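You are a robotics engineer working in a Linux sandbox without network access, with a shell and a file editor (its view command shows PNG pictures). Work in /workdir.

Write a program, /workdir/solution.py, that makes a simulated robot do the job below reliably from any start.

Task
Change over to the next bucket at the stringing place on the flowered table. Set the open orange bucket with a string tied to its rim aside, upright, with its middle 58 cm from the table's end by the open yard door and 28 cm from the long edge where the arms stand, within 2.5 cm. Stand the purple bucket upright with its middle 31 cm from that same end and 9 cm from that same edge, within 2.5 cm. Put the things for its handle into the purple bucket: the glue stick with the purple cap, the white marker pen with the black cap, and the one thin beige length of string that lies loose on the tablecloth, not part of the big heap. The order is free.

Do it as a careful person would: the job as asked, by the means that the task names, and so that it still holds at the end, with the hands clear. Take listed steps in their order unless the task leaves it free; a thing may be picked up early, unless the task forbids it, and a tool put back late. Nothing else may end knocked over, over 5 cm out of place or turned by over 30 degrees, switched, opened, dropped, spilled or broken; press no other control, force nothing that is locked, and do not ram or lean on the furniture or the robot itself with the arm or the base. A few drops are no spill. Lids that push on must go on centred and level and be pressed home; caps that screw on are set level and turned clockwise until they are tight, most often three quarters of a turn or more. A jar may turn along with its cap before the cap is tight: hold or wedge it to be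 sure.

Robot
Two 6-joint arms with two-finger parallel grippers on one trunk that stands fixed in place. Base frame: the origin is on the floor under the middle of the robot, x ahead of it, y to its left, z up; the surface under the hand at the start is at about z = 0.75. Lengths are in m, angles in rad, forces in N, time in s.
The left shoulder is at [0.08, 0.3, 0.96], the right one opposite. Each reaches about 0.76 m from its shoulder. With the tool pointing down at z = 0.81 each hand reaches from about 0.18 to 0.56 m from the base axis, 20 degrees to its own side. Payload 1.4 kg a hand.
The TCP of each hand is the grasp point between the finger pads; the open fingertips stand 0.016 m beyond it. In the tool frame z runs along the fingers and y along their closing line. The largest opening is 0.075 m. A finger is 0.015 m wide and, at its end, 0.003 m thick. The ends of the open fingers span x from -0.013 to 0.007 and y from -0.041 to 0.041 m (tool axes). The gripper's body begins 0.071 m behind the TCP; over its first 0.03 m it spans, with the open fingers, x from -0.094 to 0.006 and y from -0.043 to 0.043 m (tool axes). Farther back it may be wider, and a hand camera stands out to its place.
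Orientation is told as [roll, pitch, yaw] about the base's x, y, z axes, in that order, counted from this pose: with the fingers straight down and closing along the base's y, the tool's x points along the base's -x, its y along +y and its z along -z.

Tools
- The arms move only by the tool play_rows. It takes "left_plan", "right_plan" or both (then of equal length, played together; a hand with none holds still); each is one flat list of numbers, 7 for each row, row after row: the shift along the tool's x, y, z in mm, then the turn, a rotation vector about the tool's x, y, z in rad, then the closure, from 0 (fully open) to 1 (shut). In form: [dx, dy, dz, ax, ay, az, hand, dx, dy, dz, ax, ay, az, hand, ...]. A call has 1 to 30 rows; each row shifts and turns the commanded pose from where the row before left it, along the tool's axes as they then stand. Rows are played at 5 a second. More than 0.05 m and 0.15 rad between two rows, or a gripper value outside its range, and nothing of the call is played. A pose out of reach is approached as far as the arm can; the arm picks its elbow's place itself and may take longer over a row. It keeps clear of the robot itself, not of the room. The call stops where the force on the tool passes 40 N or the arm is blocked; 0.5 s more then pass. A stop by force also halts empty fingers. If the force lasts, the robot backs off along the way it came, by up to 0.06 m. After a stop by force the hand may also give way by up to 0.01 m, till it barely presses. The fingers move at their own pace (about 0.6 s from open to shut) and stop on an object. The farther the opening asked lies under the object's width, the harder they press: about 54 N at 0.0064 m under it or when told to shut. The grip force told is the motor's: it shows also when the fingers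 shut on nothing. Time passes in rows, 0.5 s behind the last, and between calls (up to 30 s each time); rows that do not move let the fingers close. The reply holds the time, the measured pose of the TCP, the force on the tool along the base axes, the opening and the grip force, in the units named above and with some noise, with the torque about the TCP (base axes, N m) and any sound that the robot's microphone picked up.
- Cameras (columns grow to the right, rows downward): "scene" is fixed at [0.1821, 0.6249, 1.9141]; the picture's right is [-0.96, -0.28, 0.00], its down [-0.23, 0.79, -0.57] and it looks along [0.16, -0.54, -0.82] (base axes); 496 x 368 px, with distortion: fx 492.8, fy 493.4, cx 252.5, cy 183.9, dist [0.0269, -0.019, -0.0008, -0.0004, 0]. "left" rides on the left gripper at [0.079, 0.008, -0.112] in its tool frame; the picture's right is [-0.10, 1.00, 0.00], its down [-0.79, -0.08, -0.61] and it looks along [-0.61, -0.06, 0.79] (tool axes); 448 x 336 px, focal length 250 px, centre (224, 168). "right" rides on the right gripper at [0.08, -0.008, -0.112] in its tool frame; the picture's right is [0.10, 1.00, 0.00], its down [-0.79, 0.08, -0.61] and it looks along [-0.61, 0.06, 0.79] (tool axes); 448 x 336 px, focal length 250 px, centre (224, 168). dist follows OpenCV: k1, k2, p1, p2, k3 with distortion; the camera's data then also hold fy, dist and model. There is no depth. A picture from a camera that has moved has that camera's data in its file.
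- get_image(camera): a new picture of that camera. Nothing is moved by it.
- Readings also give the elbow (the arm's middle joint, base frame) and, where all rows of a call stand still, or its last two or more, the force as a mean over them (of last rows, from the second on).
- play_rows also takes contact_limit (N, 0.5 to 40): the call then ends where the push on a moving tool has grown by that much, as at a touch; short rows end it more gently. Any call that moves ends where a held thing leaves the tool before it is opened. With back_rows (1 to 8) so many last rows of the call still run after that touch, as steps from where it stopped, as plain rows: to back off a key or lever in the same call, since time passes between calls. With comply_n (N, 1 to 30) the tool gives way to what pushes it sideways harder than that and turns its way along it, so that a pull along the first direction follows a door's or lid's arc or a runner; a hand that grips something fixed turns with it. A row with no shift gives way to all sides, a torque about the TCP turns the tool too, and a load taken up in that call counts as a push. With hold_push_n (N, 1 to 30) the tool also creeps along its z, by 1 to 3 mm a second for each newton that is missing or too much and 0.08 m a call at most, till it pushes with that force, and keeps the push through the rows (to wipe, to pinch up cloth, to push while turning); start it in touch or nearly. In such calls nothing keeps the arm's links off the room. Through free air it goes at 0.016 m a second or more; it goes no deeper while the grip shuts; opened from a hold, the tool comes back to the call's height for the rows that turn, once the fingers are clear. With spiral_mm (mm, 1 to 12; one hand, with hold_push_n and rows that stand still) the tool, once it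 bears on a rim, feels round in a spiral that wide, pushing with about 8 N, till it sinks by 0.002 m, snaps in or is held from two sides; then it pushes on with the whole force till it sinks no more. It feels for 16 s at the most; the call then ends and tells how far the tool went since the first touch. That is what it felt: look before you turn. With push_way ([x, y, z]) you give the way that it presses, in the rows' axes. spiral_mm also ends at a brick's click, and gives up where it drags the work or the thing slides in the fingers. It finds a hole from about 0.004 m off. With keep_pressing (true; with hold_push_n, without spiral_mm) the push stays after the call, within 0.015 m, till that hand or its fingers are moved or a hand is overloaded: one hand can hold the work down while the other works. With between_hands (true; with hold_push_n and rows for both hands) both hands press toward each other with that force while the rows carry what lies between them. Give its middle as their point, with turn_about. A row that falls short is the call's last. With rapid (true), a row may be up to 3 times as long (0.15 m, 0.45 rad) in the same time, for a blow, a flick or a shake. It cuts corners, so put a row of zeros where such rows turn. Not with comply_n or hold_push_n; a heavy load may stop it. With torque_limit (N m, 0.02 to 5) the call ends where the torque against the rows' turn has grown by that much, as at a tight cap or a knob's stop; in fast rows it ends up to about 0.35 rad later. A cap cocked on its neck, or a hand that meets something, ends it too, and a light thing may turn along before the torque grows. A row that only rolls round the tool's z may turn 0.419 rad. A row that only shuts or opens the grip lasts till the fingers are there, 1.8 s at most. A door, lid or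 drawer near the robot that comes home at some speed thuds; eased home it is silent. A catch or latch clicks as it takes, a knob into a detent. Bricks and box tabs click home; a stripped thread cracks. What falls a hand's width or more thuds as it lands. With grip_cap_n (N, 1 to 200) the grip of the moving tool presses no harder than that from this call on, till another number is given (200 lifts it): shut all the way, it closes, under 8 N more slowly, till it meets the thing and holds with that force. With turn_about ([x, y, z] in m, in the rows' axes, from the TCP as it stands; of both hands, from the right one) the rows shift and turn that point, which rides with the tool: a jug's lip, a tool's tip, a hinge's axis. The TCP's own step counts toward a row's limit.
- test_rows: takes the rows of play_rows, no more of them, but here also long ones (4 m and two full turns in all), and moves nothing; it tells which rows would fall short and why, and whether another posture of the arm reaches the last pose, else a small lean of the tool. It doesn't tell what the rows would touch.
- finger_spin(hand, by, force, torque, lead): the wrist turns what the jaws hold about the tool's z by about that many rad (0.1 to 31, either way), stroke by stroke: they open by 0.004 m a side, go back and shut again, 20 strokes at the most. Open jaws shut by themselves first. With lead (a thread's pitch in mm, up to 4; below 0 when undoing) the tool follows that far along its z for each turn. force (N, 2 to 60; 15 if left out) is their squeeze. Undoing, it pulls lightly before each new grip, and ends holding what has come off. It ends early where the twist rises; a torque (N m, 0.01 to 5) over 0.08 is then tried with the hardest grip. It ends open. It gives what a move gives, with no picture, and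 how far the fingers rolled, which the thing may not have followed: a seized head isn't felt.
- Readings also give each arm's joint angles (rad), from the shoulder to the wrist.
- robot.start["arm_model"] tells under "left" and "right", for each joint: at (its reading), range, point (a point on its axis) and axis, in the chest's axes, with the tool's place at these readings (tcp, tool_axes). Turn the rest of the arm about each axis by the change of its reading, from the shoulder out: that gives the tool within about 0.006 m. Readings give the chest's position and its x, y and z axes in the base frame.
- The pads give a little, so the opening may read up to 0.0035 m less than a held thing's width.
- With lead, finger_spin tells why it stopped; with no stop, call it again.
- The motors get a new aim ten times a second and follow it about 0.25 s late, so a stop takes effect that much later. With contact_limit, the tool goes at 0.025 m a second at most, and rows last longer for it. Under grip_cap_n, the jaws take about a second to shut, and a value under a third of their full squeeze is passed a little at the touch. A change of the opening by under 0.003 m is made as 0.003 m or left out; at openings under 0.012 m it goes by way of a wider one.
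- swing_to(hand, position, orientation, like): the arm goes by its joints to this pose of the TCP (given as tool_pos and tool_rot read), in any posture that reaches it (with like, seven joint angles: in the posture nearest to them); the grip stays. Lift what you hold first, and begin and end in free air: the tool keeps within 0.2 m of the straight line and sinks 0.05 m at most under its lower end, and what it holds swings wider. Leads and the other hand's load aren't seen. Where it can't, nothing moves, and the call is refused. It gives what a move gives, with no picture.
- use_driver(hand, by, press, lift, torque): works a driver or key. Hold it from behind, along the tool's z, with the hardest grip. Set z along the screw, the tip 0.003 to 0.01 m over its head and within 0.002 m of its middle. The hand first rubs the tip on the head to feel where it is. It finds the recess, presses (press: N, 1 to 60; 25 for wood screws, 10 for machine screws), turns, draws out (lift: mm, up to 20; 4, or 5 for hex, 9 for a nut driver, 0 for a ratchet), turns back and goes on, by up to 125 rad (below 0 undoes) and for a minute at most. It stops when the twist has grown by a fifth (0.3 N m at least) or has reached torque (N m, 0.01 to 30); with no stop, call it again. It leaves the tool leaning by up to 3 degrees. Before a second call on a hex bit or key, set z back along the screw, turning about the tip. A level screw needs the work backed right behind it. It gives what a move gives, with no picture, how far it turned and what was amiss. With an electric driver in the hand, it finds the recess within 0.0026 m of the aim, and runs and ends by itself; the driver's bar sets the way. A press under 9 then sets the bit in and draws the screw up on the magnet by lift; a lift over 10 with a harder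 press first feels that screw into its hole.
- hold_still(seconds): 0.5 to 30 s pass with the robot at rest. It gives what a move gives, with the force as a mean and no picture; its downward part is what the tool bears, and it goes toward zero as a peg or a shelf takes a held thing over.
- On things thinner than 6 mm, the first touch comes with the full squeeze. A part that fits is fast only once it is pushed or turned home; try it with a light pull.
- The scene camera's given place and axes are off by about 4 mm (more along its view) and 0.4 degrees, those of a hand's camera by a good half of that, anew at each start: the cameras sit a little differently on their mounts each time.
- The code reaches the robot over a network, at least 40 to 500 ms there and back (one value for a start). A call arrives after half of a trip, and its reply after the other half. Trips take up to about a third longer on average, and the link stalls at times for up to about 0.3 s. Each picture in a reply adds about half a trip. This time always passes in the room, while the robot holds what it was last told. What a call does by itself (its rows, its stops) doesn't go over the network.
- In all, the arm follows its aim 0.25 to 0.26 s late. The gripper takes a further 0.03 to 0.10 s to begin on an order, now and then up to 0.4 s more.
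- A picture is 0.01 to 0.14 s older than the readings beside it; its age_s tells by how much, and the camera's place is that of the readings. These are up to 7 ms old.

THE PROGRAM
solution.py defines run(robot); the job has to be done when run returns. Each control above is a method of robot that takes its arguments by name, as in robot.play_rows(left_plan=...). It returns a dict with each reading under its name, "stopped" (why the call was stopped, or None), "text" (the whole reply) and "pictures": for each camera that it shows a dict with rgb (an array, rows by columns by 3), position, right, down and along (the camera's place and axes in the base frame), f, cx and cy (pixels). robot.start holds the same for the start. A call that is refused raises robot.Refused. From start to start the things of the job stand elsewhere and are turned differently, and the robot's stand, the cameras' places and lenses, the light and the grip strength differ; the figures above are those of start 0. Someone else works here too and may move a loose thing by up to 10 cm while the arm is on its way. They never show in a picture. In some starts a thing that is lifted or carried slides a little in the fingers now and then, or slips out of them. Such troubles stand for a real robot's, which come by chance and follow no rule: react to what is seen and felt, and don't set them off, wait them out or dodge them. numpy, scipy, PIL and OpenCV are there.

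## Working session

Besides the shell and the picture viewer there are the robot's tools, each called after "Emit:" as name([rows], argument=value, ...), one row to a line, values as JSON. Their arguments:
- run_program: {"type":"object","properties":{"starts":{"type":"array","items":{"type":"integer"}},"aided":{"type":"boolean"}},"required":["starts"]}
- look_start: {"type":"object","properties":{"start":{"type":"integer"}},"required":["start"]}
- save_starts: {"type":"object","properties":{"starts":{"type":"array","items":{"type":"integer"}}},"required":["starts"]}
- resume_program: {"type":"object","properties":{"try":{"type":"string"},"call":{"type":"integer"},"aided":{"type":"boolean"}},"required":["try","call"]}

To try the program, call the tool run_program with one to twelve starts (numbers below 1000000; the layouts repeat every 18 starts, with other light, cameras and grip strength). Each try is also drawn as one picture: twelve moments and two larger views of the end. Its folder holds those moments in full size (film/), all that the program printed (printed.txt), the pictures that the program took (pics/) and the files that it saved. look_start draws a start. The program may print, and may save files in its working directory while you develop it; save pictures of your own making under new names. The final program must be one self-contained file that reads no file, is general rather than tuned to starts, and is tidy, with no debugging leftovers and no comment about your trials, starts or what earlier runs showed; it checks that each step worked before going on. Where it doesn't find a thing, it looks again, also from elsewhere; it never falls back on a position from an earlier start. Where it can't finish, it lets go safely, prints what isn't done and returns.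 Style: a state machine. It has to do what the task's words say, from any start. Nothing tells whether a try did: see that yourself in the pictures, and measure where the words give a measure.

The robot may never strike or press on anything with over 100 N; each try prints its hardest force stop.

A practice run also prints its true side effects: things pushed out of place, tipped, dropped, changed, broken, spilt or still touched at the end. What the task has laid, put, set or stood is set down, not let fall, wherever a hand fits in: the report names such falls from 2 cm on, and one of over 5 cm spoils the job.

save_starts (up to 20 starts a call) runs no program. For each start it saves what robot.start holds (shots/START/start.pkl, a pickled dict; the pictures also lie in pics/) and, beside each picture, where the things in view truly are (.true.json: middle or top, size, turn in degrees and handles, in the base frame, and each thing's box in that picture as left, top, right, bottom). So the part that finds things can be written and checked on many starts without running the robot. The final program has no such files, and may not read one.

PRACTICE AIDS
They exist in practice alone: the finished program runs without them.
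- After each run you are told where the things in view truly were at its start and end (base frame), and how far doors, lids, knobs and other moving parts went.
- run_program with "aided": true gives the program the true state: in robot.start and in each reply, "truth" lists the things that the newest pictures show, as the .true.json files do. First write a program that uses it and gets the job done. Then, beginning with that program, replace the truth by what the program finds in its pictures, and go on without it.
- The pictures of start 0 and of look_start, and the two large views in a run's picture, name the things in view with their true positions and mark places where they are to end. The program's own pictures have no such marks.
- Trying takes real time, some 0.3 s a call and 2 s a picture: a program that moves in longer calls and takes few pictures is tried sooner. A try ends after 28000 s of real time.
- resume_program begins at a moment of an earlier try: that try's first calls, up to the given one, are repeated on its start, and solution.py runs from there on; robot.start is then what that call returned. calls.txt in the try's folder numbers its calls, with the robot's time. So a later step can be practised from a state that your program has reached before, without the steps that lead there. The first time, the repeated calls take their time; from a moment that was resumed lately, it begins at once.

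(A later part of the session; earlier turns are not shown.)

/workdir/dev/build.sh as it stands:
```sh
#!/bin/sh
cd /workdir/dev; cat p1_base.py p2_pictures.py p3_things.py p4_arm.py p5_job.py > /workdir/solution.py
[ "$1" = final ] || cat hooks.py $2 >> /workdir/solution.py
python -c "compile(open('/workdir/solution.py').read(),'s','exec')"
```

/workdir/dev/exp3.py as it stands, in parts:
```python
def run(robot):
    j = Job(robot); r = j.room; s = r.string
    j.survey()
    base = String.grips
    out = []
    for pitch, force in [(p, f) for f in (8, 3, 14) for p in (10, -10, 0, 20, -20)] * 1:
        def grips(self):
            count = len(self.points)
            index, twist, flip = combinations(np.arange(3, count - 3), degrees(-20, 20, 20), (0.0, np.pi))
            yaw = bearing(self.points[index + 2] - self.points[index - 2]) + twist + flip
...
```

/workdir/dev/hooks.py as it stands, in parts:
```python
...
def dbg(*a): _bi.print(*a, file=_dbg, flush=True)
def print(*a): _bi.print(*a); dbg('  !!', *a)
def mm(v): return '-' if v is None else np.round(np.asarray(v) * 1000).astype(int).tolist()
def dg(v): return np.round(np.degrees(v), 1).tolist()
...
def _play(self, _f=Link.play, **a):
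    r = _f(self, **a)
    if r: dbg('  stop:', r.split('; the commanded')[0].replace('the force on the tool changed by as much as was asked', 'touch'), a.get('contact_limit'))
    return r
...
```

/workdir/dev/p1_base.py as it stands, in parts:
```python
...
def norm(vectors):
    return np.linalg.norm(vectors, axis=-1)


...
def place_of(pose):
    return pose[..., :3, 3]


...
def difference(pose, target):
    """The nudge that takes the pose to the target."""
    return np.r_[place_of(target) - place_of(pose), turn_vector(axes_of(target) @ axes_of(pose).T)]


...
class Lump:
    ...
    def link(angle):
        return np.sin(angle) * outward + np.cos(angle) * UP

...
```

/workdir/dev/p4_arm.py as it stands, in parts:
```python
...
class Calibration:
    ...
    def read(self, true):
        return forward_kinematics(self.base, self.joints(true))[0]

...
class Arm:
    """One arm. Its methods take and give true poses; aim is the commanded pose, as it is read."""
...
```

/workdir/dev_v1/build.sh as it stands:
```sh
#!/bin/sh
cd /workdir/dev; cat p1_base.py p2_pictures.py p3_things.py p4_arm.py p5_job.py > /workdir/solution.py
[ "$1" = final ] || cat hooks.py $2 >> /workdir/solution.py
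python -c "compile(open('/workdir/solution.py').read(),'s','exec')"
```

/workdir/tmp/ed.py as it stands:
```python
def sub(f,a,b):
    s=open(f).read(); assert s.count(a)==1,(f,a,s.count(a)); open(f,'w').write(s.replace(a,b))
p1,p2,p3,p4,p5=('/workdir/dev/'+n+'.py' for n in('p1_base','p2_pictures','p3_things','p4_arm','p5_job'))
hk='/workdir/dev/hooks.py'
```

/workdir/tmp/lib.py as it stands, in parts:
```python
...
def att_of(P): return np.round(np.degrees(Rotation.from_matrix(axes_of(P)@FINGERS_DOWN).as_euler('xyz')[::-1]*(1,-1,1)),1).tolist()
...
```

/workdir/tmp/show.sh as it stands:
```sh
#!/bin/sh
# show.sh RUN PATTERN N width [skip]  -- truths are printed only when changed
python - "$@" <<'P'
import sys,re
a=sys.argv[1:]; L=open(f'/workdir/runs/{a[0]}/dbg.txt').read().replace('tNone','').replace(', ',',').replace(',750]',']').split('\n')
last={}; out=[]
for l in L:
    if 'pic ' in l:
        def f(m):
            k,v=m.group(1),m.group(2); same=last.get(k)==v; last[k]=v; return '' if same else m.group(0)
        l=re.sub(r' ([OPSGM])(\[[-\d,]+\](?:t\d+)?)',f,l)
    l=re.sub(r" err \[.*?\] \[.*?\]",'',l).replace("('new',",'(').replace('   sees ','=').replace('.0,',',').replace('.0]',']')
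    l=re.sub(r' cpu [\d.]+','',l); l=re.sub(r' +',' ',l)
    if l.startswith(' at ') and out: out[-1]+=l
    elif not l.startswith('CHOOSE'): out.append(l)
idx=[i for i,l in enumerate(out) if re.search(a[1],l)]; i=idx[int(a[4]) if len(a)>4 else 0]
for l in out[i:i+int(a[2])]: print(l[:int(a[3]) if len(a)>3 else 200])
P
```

View /workdir/runs/014_start35/film.png

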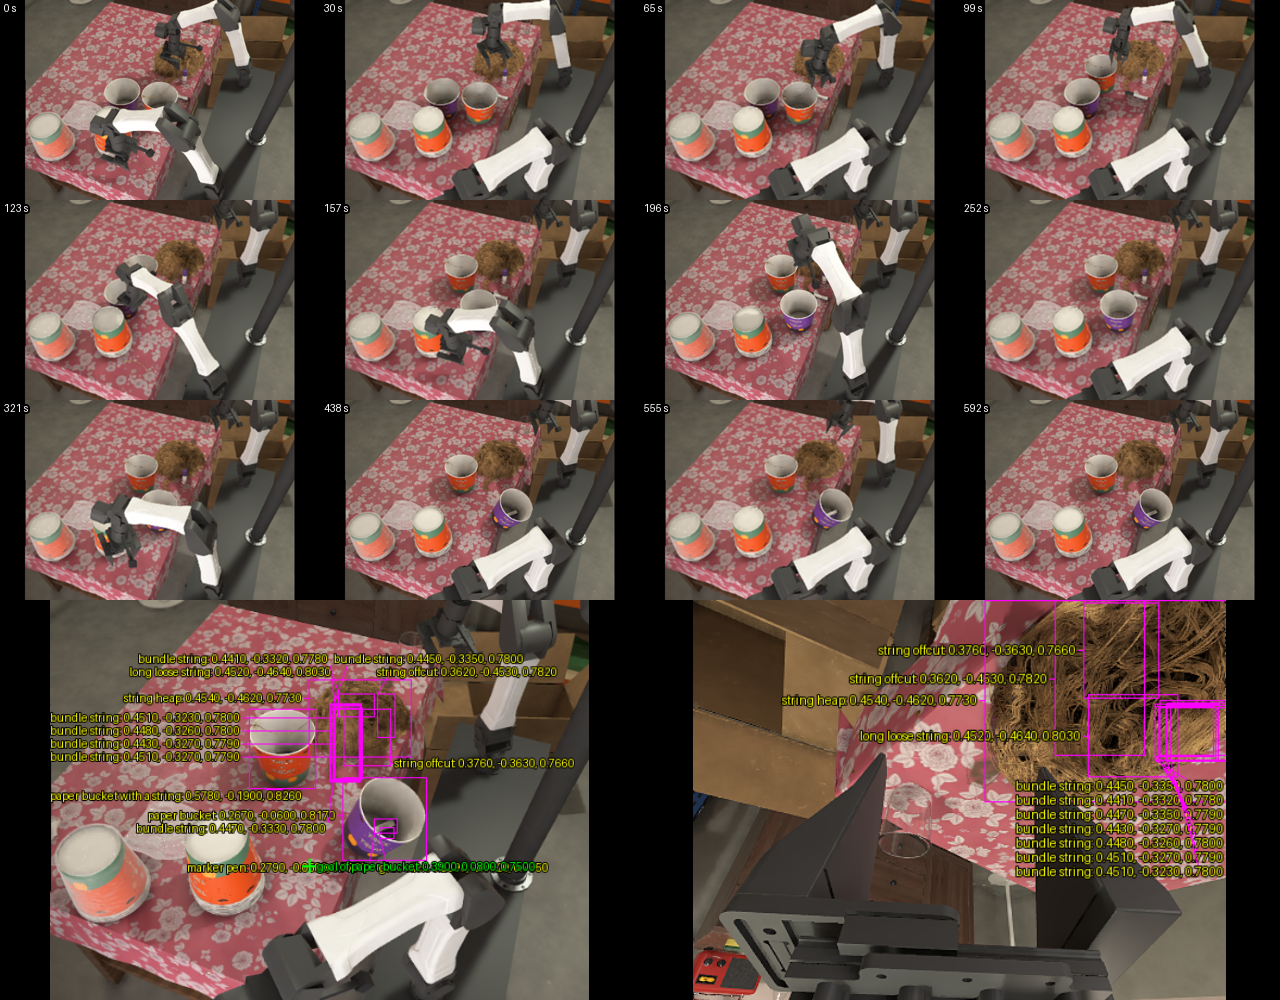

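```bash
cd /workdir && sh tmp/show.sh 014_start35 "FIND_ITEM marker" 36 210; grep -n "" runs/014_start35/calls.txt | sed -n 1,3p
```

```text
FIND_ITEM marker pen t 226.5
 pic 15 right at [357,-203,961] [-89.9,-14.6,0.7] ([0,-1,0],0.2)
=o| O[568,-183] P[397,12] S- M[364,-174,759] G[364,-286,798]
REACH_ITEM marker pen t 245.8
 pic 16 left at [327,-172,860] [180,-24.3,-0.8] ([-2,1,-2],0.2)
=| O[568,-183] P[397,12] S- M[365,-175,759] G[364,-286,798]
 plan 1.64 left ([331,-175,766],[-179,-25,0])
GRIP_ITEM marker pen t 266.4
 feel -1 at [333,-178,765] 24/1.7 15/0.8 8/1.6 4/1.9 0/0.0 -1/3.5
 gap 0.0159
CARRY_ITEM marker pen t 278.2
 pic 17 left M[408,3,984]t60 at [395,1,1015] [-120.2,31.5,8.7] ([0,0,0],0.1)
=op| plan 0.45 left ([393,7,1020],[-119.4,32,9]) ([388,-3,846],[-114.7,30,0])
 gap 0.0159
STOW_ITEM marker pen t 289.6
 feel 3 at [389,-5,849] 26/0.6 16/2.7 8/1.4 4/3.6 3/4.4
CHECK_ITEM marker pen t 306.9
 pic 18 left P[400,9,825]t0 M[405,5,782]t14 S[408,57,760] at [372,13,952] [-149.7,-14.4,-1] ([0,0,0],0.1)
=p|CHOOSE marker pen t 312.5
FIND_ITEM glue stick t 312.5
 pic 19 right at [352,-315,973] [-104.6,-14.5,1.1] ([1,-1,0],0.0)
=| O[570,-175] P[397,13] S- M- G[364,-287,798]
REACH_ITEM glue stick t 331.2
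 pic 20 right at [366,-284,897] [-90,14.7,0.4] ([1,1,0],0.1)
=| O[570,-175] P[397,13] S- M- G[364,-290,798]
 plan 0.32 right ([364,-287,833],[-90,15,0])
GRIP_ITEM glue stick t 336.8
 feel -3 at [363,-286,830] 39/1.6 28/2.4 15/0.8 8/1.9 4/2.1 0/1.7 -3/1.8
 gap 0.0232
CARRY_ITEM glue stick t 354.0
 pic 21 right G[405,12,985]t12 at [394,11,1019] [-50.5,14.4,12.2] ([-1,-1,-1],0.2)
=p| plan 1.36 right ([392,15,1018],[-49.9,14.6,12.4]) ([367,41,844],[-46.8,15,0])
 gap 0.0232
STOW_ITEM glue stick t 379.2
 feel -1 at [368,42,843] 26/0.1 18/1.8 9/1.5 2/0.5 0/1.2 -1/3.8
CHECK_ITEM glue stick t 395.5
1:1 1.9 s play_rows
2:2 4.8 s play_rows
3:3 6.4 s play_rows
```

```bash
cd /workdir && python - <<'E'
exec(open('tmp/ed.py').read())
s=open(hk).read()
s=s.replace("def run(robot):\n    job","""def _aplay(self, aims, _f=Arm.play):
    r = _f(self, aims); d = difference(self.aim, self.read_pose)
    extra = [l for l in self.link.readings['text'].split('\\n') if l.strip() and l.split(':')[0] not in self.link.readings and not l.startswith(('truth', 'left_', 'right_', 'chest'))]
    extra = [l for l in extra if not __import__('re').fullmatch(r'(played|Played|done|ok).{0,25}', l)]
    if norm(d[:3]) > 0.016 or norm(d[3:]) > 0.08 or extra: dbg('   play', _J.get('calls'), self.side, 'off', mm(d[:3]), dg(norm(d[3:])), 'aim', mm(place_of(self.aim)), att_of(self.aim), '|'.join(extra)[:300])
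    return r
Arm.play = _aplay
def run(robot):
    job""")
s=s.replace("    r = _f(self, **a)\n    if r: dbg('  stop:'","    _J['calls'] = _J.get('calls', 0) + 1; r = _f(self, **a)\n    if r: dbg('  stop:'")
open(hk,'w').write(s)
E
cat > dev/exp4.py <<'E'
def run(robot):
    _bi.print(repr(robot.start['text'][:1500])); _bi.print([k for k in robot.start])
E
sh dev/build.sh dev exp4.py; awk '$2>352 && $2<412' runs/014_start35/calls.txt | tr '\n' ';'
```

```text
167 352.2 s play_rows;168 354.0 s play_rows;169 367.8 s play_rows;170 368.2 s get_image;171 379.2 s play_rows;172 382.0 s play_rows;173 383.1 s play_rows;174 384.9 s play_rows;175 386.2 s play_rows;176 387.4 s play_rows;177 388.5 s play_rows;178 389.5 s play_rows;179 390.6 s play_rows;180 392.6 s play_rows;181 395.5 s play_rows;182 398.4 s play_rows;183 400.5 s play_rows;184 400.9 s get_image;185 404.1 s play_rows;186 405.8 s play_rows;187 406.1 s get_image;188 409.1 s play_rows;189 409.5 s get_image;190 411.7 s play_rows;
```

Emit:
resume_program(try="014_start35", call=182)

```text
start 35: the program ran to its end; ended at 399 s after 0 calls; force stops 0; side effects: none; picture: runs/015_start35/film.png
truly, at the start (base frame, m): paper bucket with a string middle [0.415, -0.04, 0.826], turned -66.0 degrees; work table top [0.6, -0.24, 0.75], turned -90.0 degrees; paper bucket middle [0.59, 0.0, 0.825], turned -90.0 degrees; glue stick middle [0.368, -0.291, 0.798], turned 14.0 degrees; marker pen middle [0.37, -0.18, 0.759], turned 0.0 degrees; stray string middle [0.387, 0.271, 0.751]; bundle string middle [0.443, -0.327, 0.779]; bundle string middle [0.448, -0.326, 0.78]; bundle string middle [0.451, -0.323, 0.78]; bundle string middle [0.441, -0.332, 0.778]; bundle string middle [0.445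, -0.335, 0.78]; bundle string middle [0.447, -0.333, 0.78]; bundle string middle [0.451, -0.327, 0.779]; bundle string middle [0.455, -0.324, 0.781]; bundle string middle [0.449, -0.326, 0.777]; bundle string middle [0.447, -0.335, 0.779]
truly, at the end (base frame, m): paper bucket with a string middle [0.578, -0.19, 0.826], turned -91.0 degrees; paper bucket middle [0.4, 0.009, 0.825], turned -103.0 degrees; glue stick middle [0.373, 0.032, 0.808], turned 57.0 degrees; marker pen middle [0.405, 0.005, 0.782], turned 62.0 degrees; stray string middle [0.408, 0.057, 0.76]; paper bucket middle [0.555, 0.188, 0.865], turned -90.0 degrees; paper bucket middle [0.555, 0.188, 0.857], turned -150.0 degrees; paper bucket middle [0.556, 0.188, 0.849], turned -75.0 degrees; paper bucket middle [0.555, 0.188, 0.84], turned 15.0 degrees; paper bucket middle [0.556, 0.188, 0.832], turned -120.0 degrees; paper bucket middle [0.556, 0.189, 0.824], turned -45.0 degrees; handle string middle [0.551, -0.237, 0.853]; bundle string middle [0.459, -0.316, 0.779]; bundle string middle [0.461, -0.318, 0.779]; bundle string middle [0.451, -0.323, 0.78]; bundle string middle [0.459, -0.321, 0.779]
"clock: 398.4\nleft_tool_pos: [0.2414, 0.5038, 1.0051]\nleft_tool_rot: [-0.023, -0.255, 0.845]\nleft_force: [1.7, 1.1, 0.4]\nleft_moment: [0.0, 0.03, -0.04]\nleft_finger_gap: 0.0751\nleft_finger_force: 0.0\nleft_joint angles: [-0.859, -0.061, 0.0, 1.772, 1.176, 1.545, -0.014]\nleft_elbow: [0.0629, 0.303, 1.2238]\nright_tool_pos: [0.3973, -0.0204, 0.9255]\nright_tool_rot: [-0.024, 0.267, -1.295]\nright_force: [5.5, 3.4, 0.6]\nright_moment: [-0.09, 0.04, 0.02]\nright_finger_gap: 0.0373\nright_finger_force: 0.2\nright_joint angles: [0.497, 0.569, 0.0, 1.377, 1.159, 1.306, 1.792]\nright_elbow: [0.203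, -0.2231, 1.182]\nright joints allow a turn about the tool's z of: [0.175, -4.014]\nchest position: [-0.0, -0.0003, 0.9601]\nchest axes: [[1.0, 0.0, 0.0], [0.0, 1.0, 0.0], [0.0, 0.0, 1.0]]"
['stopped', 'text', 'clock', 'left_tool_pos', 'left_tool_rot', 'left_force', 'left_moment', 'left_finger_gap', 'left_finger_force', 'left_joint angles', 'left_elbow', 'right_tool_pos', 'right_tool_rot', 'right_force', 'right_moment', 'right_finger_gap', 'right_finger_force', 'right_joint angles', 'right_elbow', "right joints allow a turn about the tool's z of", 'chest position', 'chest axes', 'pictures', 'arm_model']
```

```bash
cd /workdir && sed -i "s/('truth', 'left_', 'right_', 'chest')/('truth', 'left', 'right', 'chest')/" dev/hooks.py && sh dev/build.sh; sh tmp/show.sh 014_start23 "REACH_BUCKET" 24 210; echo ....; sh tmp/show.sh 014_start23 "GRIP_ITEM marker" 26 210
```

```text
REACH_BUCKET orange bucket t 49.3
 pic 5 right at [290,-102,950] [-50.7,0.2,11.4] ([1,-1,0],0.1)
=p| pic 6 right at [355,-88,991] [-74.7,-14.6,0.2] ([0,0,0],0.1)
=po| pic 7 right at [289,-103,946] [-51,-0.4,10.5] NOREG
=p| pic 8 right at [355,-89,991] [-74.3,-14.9,0.6] ([0,0,0],0.2)
=po| pic 9 right at [289,-103,946] [-51.3,-0.4,10.4] ([0,-1,-1],0.1)
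=p| pic 10 right at [354,-89,992] [-74,-14.6,0.5] ([0,0,0],0.2)
=po| pic 11 right at [288,-102,946] [-51.1,-0.4,10.4] NOREG
=p| pic 12 right at [354,-90,991] [-74.4,-14.6,0.9] ([0,0,0],0.1)
=po| pic 13 right at [288,-104,946] [-51.2,-0.4,10.6] ([0,-1,-1],0.1)
=p| pic 14 right at [354,-89,991] [-74.4,-14.9,0.4] ([0,0,0],0.1)
=po| O[355,-58] P[531,-16] S[403,246] M[313,-197,759] G[321,-266,798]
 plan 0.2 right ([286,-102,887],[-50.6,-0,11]) ([549,-205,887],[-80.1,-0,11])
 !! REACH_BUCKET: the orange bucket is not where it was seen
RECOVER orange bucket t 120.9
 pic 15 scene
=op| pic 16 right at [361,-87,991] [-74.9,-14.6,0.3] ([0,0,0],0.1)
=po| O[354,-57] P[531,-15] S[403,246] M[313,-197,759] G[321,-266,798]
REACH_BUCKET orange bucket t 133.0
 pic 17 right at [288,-103,945] [-51.2,-0.4,10.4] ([0,0,-1],0.1)
=p| pic 18 right at [352,-88,992] [-74.3,-14.5,0.5] ([0,1,0],0.1)
=po| pic 19 right at [289,-103,946] [-51.2,-0.4,10.5] NOREG
=p| pic 20 right at [355,-89,990] [-74.4,-14.9,0.3] ([0,0,0],0.1)
=po| pic 21 right at [288,-103,946] [-51.3,-0.2,10.6] ([0,-1,-1],0.1)
....
GRIP_ITEM marker pen t 409.2
 feel 4 at [328,-197,770] 25/2.6 13/2.2 8/0.9 4/2.3 4/5.2
 gap 0.0189
CARRY_ITEM marker pen t 420.5
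 stop: stopped in row 5 (right hand): the held thing left the tool None
 plan 0.88 right ([347,74,1004],[-10.5,28.9,7.9]) ([353,74,830],[-7,25,-0])
 gap 0.0
 !! CARRY_ITEM: the right arm was stopped: stopped in row 5 (right hand): the held thing left the tool; the commanded pose is now the measured one
RECOVER marker pen t 428.9
 pic 43 scene M[334,-179,759]t0
=po| O[635,-192] P[344,74] S- M- G[321,-266,798]
FIND_ITEM marker pen t 436.2
 pic 44 right at [347,-221,949] [-60,-14.4,0.1] ([0,0,-1],0.2)
=| O[635,-192] P[344,74] S- M[325,-195,759] G[321,-266,798]
REACH_ITEM marker pen t 442.2
 pic 45 right at [359,-195,869] [0.6,-14.6,0.4] ([0,1,0],0.2)
=| O[635,-192] P[344,74] S- M[326,-195,759] G[321,-266,798]
 plan 2.49 right ([360,-195,766],[1,-15,0])
GRIP_ITEM marker pen t 452.7
 feel 3 at [360,-195,769] 23/1.4 13/1.6 8/1.9 4/2.2 3/4.5
 gap 0.0189
CARRY_ITEM marker pen t 463.9
 pic 46 right M[355,93,968]t44 at [365,71,1006] [-10.5,28.6,7.6] NOREG
=op| plan 1.33 right ([361,73,1026],[-7.7,45,-0]) ([367,72,852],[-7.7,45,-0])
 gap 0.0189
STOW_ITEM marker pen t 477.7
```

Emit:
run_program(starts=[35], aided=true)

```text
start 35: the program ran to its end; ended at 449 s after 219 calls; force stops 0; side effects: none; picture: runs/016_start35/film.png
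truly, at the start (base frame, m): paper bucket with a string middle [0.415, -0.04, 0.826], turned -66.0 degrees; work table top [0.6, -0.24, 0.75], turned -90.0 degrees; paper bucket middle [0.59, 0.0, 0.825], turned -90.0 degrees; glue stick middle [0.368, -0.291, 0.798], turned 14.0 degrees; marker pen middle [0.37, -0.18, 0.759], turned 0.0 degrees; stray string middle [0.387, 0.271, 0.751]; bundle string middle [0.443, -0.327, 0.779]; bundle string middle [0.448, -0.326, 0.78]; bundle string middle [0.451, -0.323, 0.78]; bundle string middle [0.441, -0.332, 0.778]; bundle string middle [0.445, -0.335, 0.78]; bundle string middle [0.447, -0.333, 0.78]; bundle string middle [0.451, -0.327, 0.779]; bundle string middle [0.455, -0.324, 0.781]; bundle string middle [0.449, -0.326, 0.777]; bundle string middle [0.447, -0.335, 0.779]
truly, at the end (base frame, m): paper bucket with a string middle [0.577, -0.19, 0.826], turned -91.0 degrees; paper bucket middle [0.39, 0.08, 0.825], turned -94.0 degrees; glue stick middle [0.354, 0.097, 0.807], turned 81.0 degrees; marker pen middle [0.395, 0.077, 0.781], turned 71.0 degrees; stray string middle [0.401, 0.115, 0.76]; string offcut middle [0.362, -0.453, 0.782]; long loose string middle [0.452, -0.464, 0.803]; string offcut middle [0.376, -0.363, 0.766]; string heap middle [0.454, -0.462, 0.773]; bundle string middle [0.445, -0.335, 0.78]; bundle string middle [0.441, -0.332, 0.778]; bundle string middle [0.447, -0.335, 0.779]; bundle string middle [0.447, -0.333, 0.78]; bundle string middle [0.443, -0.327, 0.779]; bundle string middle [0.448, -0.326, 0.78]; bundle string middle [0.451, -0.327, 0.779]
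The job is done.
```

```bash
cd /workdir && grep "play" runs/016_start35/dbg.txt | cut -c1-250 | head -30; sh tmp/show.sh 016_start35 "GRIP_ITEM glue" 20 210
```

```text
GRIP_ITEM glue stick t 346.0
 feel -5 at [365,-289,828] 39/0.1 29/1.9 17/2.3 8/1.6 2/2.1 -1/1.6 -5/1.9
 gap 0.0232
CARRY_ITEM glue stick t 363.4
 pic 21 right G[401,11,983]t12 at [390,10,1018] [-36.2,17.6,11.9] ([-1,0,-1],0.2)
=po| plan 0.74 right ([389,13,1018],[-35.3,17.7,12.2]) ([359,32,844],[-31.8,15,0])
 gap 0.0232
STOW_ITEM glue stick t 380.4
 feel -1 at [359,34,843] 25/-0.1 17/1.3 6/1.8 2/1.1 0/0.5 -1/2.8
CHECK_ITEM glue stick t 398.9
 pic 22 right G[366,29,807]t0 at [391,-15,952] [-74.5,-14.5,-0.7] ([0,-1,0],0.1)
=p|CHOOSE glue stick t 405.4
REACH_BUCKET purple bucket t 405.4
 pic 23 right at [329,-40,945] [-47.4,-0.6,10.5] ([0,-1,0],0.1)
=p| O[566,-180] P[394,11] S- M- G-
 plan 0.09 right ([328,-38,887],[-47,-0,11]) ([324,28,887],[-40,-0,11])
GRIP_BUCKET purple bucket t 410.7
 feel -5 at [329,-36,882] 44/1.2 34/0.9 22/1.8 11/1.7 6/1.0 3/2.2 -1/1.0 -5/2.5
 gap 0.0032
CARRY_BUCKET purple bucket t 426.5
```

```bash
cd /workdir; ls; wc -l dev/*.py; cat dev/build.sh; ls runs; cat dev/p1_base.py
```

```text
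dev
dev_v1
pics
runs
shots
solution.py
start0
tmp
    42 dev/base0.py
    16 dev/exp1.py
    42 dev/exp2.py
    32 dev/exp3.py
     2 dev/exp4.py
    78 dev/hooks.py
   302 dev/p1_base.py
   294 dev/p2_pictures.py
   475 dev/p3_things.py
   414 dev/p4_arm.py
   446 dev/p5_job.py
  2143 total
#!/bin/sh
cd /workdir/dev; cat p1_base.py p2_pictures.py p3_things.py p4_arm.py p5_job.py > /workdir/solution.py
[ "$1" = final ] || cat hooks.py $2 >> /workdir/solution.py
python -c "compile(open('/workdir/solution.py').read(),'s','exec')"
002_start10
003_start7
004_start10
004_start17
004_start4
004_start7
005_start7
008_start7
009_start1
009_start4
009_start7
010_start1
010_start4
011_start1
011_start4
011_start7
012_start0
012_start1
012_start12
012_start14
012_start2
012_start7
013_start2
013_start4
013_start7
014_start21
014_start22
014_start23
014_start24
014_start26
014_start27
014_start28
014_start29
014_start31
014_start33
014_start34
014_start35
015_start35
016_start35
"""Changes over to the next bucket at the stringing place.

The orange bucket is set aside, the purple one is stood at the stringing place, and the loose
string, the glue stick and the marker pen are put into it.

Everything is measured in the scene camera's frame. Each picture of a hand camera is matched
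against the tablecloth's pattern, which tells how far that hand truly is from its readings.
Poses are 4 x 4 matrices, spheres are rows of x, y, z and radius, units are m, rad and N.
"""
from collections import Counter, namedtuple
from enum import Enum, auto

import cv2
import numpy as np
from scipy import ndimage, sparse
from scipy.optimize import least_squares
from scipy.sparse.csgraph import dijkstra
from scipy.spatial.distance import cdist
from scipy.spatial.transform import Rotation

# The job. A place is (from the long edge by the arms, from the end by the yard door).
ORANGE_PLACE = (0.28, 0.58)
PURPLE_PLACE = (0.09, 0.31)
PLACE_TOLERANCE = 0.025

# Sizes of the things.
TABLE_Z = 0.75
BUCKET_FOOT, BUCKET_RIM, BUCKET_HEIGHT = 0.062, 0.0855, 0.15
RIM_Z = TABLE_Z + BUCKET_HEIGHT
FLOOR_Z = TABLE_Z + 0.006
STACK_HEIGHT = 0.19
STRING_LENGTH = 0.21

# The robot.
FULL_GAP = 0.075
TIP_LENGTH = 0.016
PAD_OFFSET = 0.009
SHOULDER_OFFSET, UPPER_ARM, FOREARM, WRIST = 0.02, 0.264, 0.252, 0.074
ELBOW_OFFSET = 0.24
TCP_FROM_WRIST = np.array([0.044, 0.0, 0.166])
JOINT_LOW = np.array([-1.6, -0.7, 0.62, -1.48, -1.3, -1.98])
JOINT_HIGH = np.array([1.6, 1.9, 2.9, 1.48, 1.3, 1.98])
PLATFORM = np.array([[-0.2, -0.43, 0.81], [0.162, 0.43, 0.87]])

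UP = np.array([0.0, 0.0, 1.0])
FINGERS_DOWN = np.diag([-1.0, 1.0, -1.0])
NO_SPHERES = np.zeros((0, 4))


class Setback(Exception):
    """A step did not work out; the job steps back and goes on from what it then sees."""


# ---------------------------------------------------------------------------------- geometry

def norm(vectors):
    return np.linalg.norm(vectors, axis=-1)


def unit(vectors):
    return vectors / np.maximum(norm(vectors), 1e-9)[..., None]


def heading(angle):
    """Level unit vector at this angle from the x axis."""
    angle = np.asarray(angle, float)
    return np.stack([np.cos(angle), np.sin(angle), np.zeros_like(angle)], -1)


def bearing(vectors):
    return np.arctan2(vectors[..., 1], vectors[..., 0])


def at_height(points, z):
    points = np.asarray(points, float)
    return np.stack(np.broadcast_arrays(points[..., 0], points[..., 1], z), -1)


def apart(one, other):
    """Distance as seen from above."""
    return norm(np.asarray(one)[..., :2] - np.asarray(other)[..., :2])


def turn(vector):
    return Rotation.from_rotvec(vector).as_matrix()


def turn_vector(matrix):
    return Rotation.from_matrix(matrix).as_rotvec()


def attitude(yaw, pitch=0.0, roll=0.0):
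    """Tool axes; with a positive pitch the fingers point away from the camera's side."""
    angles = np.stack(np.broadcast_arrays(roll, -np.asarray(pitch), yaw), -1)
    return Rotation.from_euler('xyz', angles).as_matrix() @ FINGERS_DOWN


def make_pose(position, axes):
    position, axes = np.asarray(position), np.asarray(axes)
    pose = np.zeros(np.broadcast_shapes(position.shape[:-1], axes.shape[:-2]) + (4, 4))
    pose[..., :3, :3], pose[..., :3, 3], pose[..., 3, 3] = axes, position, 1.0
    return pose


def place_of(pose):
    return pose[..., :3, 3]


def axes_of(pose):
    return pose[..., :3, :3]


def shifted(pose, by):
    return make_pose(place_of(pose) + by, axes_of(pose))


def nudged(pose, by):
    """The pose shifted by by[:3] and turned about its own origin by by[3:]."""
    return make_pose(place_of(pose) + by[:3], turn(by[3:]) @ axes_of(pose))


def difference(pose, target):
    """The nudge that takes the pose to the target."""
    return np.r_[place_of(target) - place_of(pose), turn_vector(axes_of(target) @ axes_of(pose).T)]


def carried(pose, rows):
    """Points or spheres given in the frame of each pose, in the base frame."""
    points = rows[..., :3] @ np.swapaxes(axes_of(pose), -1, -2) + place_of(pose)[..., None, :]
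    rest = np.broadcast_to(rows[..., 3:], points.shape[:-1] + (rows.shape[-1] - 3,))
    return np.concatenate([points, rest], -1)


def spheres_at(points, radius):
    points = np.asarray(points, float)
    radii = np.broadcast_to(radius, points.shape[:-1])
    return np.concatenate([points, radii[..., None]], -1)


def lowest(spheres):
    return (spheres[..., 2] - spheres[..., 3]).min(-1)


def combinations(*ranges):
    """One flat array for each range, together running through all combinations."""
    return [grid.ravel() for grid in np.meshgrid(*ranges, indexing='ij')]


def degrees(first, last, step):
    return np.radians(np.arange(first, last + step / 2, step))


def ramp(values, low, high):
    """0 at low, 1 at high, straight in between."""
    return np.clip((values - low) / (high - low), 0.0, 1.0)


def steps_along(poses, length, angle=0.12):
    """Poses at most this far apart that lead from the first of the given ones through the rest."""
    steps = []
    for start, end in zip(poses, poses[1:]):
        change = difference(start, end)
        count = int(max(norm(change[:3]) / length, norm(change[3:]) / angle)) + 1
        steps += [nudged(start, change * (i + 1) / count) for i in range(count)]
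    return np.array(steps)


# ------------------------------------------------------------------------------------ shapes

class Cone:
    """A round, tapering thing that stands on the table: a bucket, or a stack of upturned ones."""

    def __init__(self, centre, foot, top, height, hollow=False):
        self.centre = centre
        self.foot, self.top, self.height, self.hollow = foot, top, height, hollow

    def radius_at(self, z):
        return self.foot + (self.top - self.foot) * ramp(z, TABLE_Z, TABLE_Z + self.height)

    def distance(self, points):
        radius, rise = apart(points, self.centre), points[..., 2] - TABLE_Z
        flare = self.top - self.foot
        share = ((radius - self.foot) * flare + rise * self.height) / (flare**2 + self.height**2)
        share = np.clip(share, 0.0, 1.0)
        side = np.hypot(radius - self.foot - share * flare, rise - share * self.height)
        if self.hollow:
            return side
        ends = np.maximum(rise - self.height, -rise)
        return np.where(radius < self.radius_at(points[..., 2]), np.maximum(ends, -side), side)

    def spheres(self):
        heights = TABLE_Z + np.linspace(0.02, self.height, 4)
        return spheres_at(at_height(self.centre, heights), self.radius_at(heights))

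    def moved_to(self, centre):
        return Cone(centre, self.foot, self.top, self.height, self.hollow)

    def wall_share(self, picture, colour):
        """How much of the outer wall that the picture should show has this colour."""
        angle, z = combinations(degrees(0, 355, 5), TABLE_Z + np.linspace(0.05, 0.135, 6))
        points = at_height(self.centre + self.radius_at(z)[:, None] * heading(angle), z)
        normals = heading(angle) - (self.top - self.foot) / self.height * UP
        facing = (unit(picture.eye - points) * normals).sum(-1) > 0.12
        return picture.sample(colour * picture.valid, points[facing]).sum() / max(facing.sum(), 40)


class Lump:
    """A thing of any shape, as a set of spheres."""

    def __init__(self, spheres):
        self.balls = spheres

    def distance(self, points):
        least = np.full(points.shape[:-1], np.inf)
        spheres = self.spheres()
        if len(spheres):
            low, high = spheres[:, :3].min(0), spheres[:, :3].max(0)
            least = norm(points - np.clip(points, low, high)) - spheres[:, 3].max()
            near = least < 0.08
            least[near] = (cdist(points[near], spheres[:, :3]) - spheres[:, 3]).min(-1)
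        return least

    def spheres(self):
        return self.balls


def clearances(spheres, obstacles):
    """Distance of each sphere from the obstacles and the robot's platform."""
    points = spheres[..., :3]
    least = norm(points - np.clip(points, *PLATFORM))
    for obstacle in obstacles:
        least = np.minimum(least, obstacle.distance(points))
    return least - spheres[..., 3]


def clearance(spheres, obstacles):
    return clearances(spheres, obstacles).min(-1)


def hand_spheres(gap):
    """The fingers, the gripper's body and the camera, in the tool frame."""
    half = gap / 2
    finger = [(-0.001, 0.002, 0.013, 0.003), (-0.002, 0.003, 0.0, 0.005),
              (-0.016, 0.002, 0.0, 0.004), (-0.002, 0.006, -0.018, 0.007),
              (-0.03, 0.004, -0.016, 0.005), (-0.005, 0.011, -0.037, 0.01),
              (-0.042, 0.006, -0.033, 0.007), (-0.056, 0.008, -0.048, 0.007)]
    rows = [(x, side * (half + y), z, r) for side in (-1, 1) for x, y, z, r in finger]
    for x in np.linspace(-0.08, -0.006, 5):
        rows += [(x, y * (half + 0.027), -0.06, 0.008) for y in (-1, -0.33, 0.33, 1)]
    for x in np.linspace(-0.086, -0.002, 5):
        rows += [(x, y, -0.078, 0.008) for y in (-0.035, 0.035)]
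    rows += [(-0.044, 0.0, z, 0.032) for z in (-0.11, -0.14, -0.17)]
    rows += [(x, 0.0, -0.119 - 0.07 * x, 0.008) for x in np.linspace(0.0, 0.075, 6)]
    rows += [(0.091, y, -0.125, 0.018) for y in (-0.008, 0.008)]
    return np.array(rows)


# -------------------------------------------------------------------------------- kinematics

def inverse_kinematics(base, poses):
    """Heading, shoulder, elbow, wrist pitch, lean and roll for each pose, whatever their limits."""
    axes = axes_of(poses)
    x, y, z = axes[..., 0], axes[..., 1], axes[..., 2]
    wrist = place_of(poses) - axes @ TCP_FROM_WRIST - base
    course = bearing(wrist)
    outward, across = heading(course), heading(course + np.pi / 2)
    lean = np.arcsin(np.clip((z * across).sum(-1), -1.0, 1.0))
    pitch = np.arctan2((z * outward).sum(-1), -z[..., 2])
    front = outward * np.cos(pitch)[..., None] + UP * np.sin(pitch)[..., None]
    roll = np.arctan2((front * y).sum(-1), -(front * x).sum(-1))
    out = (wrist * outward).sum(-1) - SHOULDER_OFFSET - WRIST * np.sin(pitch)
    up = wrist[..., 2] + WRIST * np.cos(pitch)
    cosine = (out**2 + up**2 - UPPER_ARM**2 - FOREARM**2) / (2 * UPPER_ARM * FOREARM)
    bend = np.arccos(np.clip(cosine, -1.0, 1.0))
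    shoulder = np.arctan2(out, up) - np.arctan2(FOREARM * np.sin(bend),
                                                UPPER_ARM + FOREARM * np.cos(bend))
    elbow = bend + ELBOW_OFFSET
    return np.stack([course, shoulder, elbow, np.pi - pitch - shoulder - elbow, lean, roll], -1)


def forward_kinematics(base, joints):
    """The tool's pose for each set of joints, and spheres round the forearm and the wrist."""
    course, shoulder, elbow, wrist, lean, roll = np.moveaxis(joints, -1, 0)[..., None]
    outward, across = heading(course[..., 0]), heading(course[..., 0] + np.pi / 2)

    def link(angle):
        return np.sin(angle) * outward + np.cos(angle) * UP

    elbow_at = base + SHOULDER_OFFSET * outward + UPPER_ARM * link(shoulder)
    hinge_at = elbow_at + FOREARM * link(shoulder + elbow - ELBOW_OFFSET)
    hanging, front = link(shoulder + elbow + wrist), link(shoulder + elbow + wrist - np.pi / 2)
    wrist_at = hinge_at + WRIST * hanging
    sideways = np.cos(lean) * across - np.sin(lean) * hanging
    axes = np.stack([np.sin(roll) * sideways - np.cos(roll) * front,
                     np.cos(roll) * sideways + np.sin(roll) * front,
                     np.cos(lean) * hanging + np.sin(lean) * across], -1)
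    links = np.stack([(elbow_at + hinge_at) / 2, hinge_at, wrist_at + 0.025 * front,
                      wrist_at + 0.055 * front], -2)
    return (make_pose(wrist_at + axes @ TCP_FROM_WRIST, axes),
            spheres_at(links, np.array([0.04, 0.045, 0.037, 0.037])))
```

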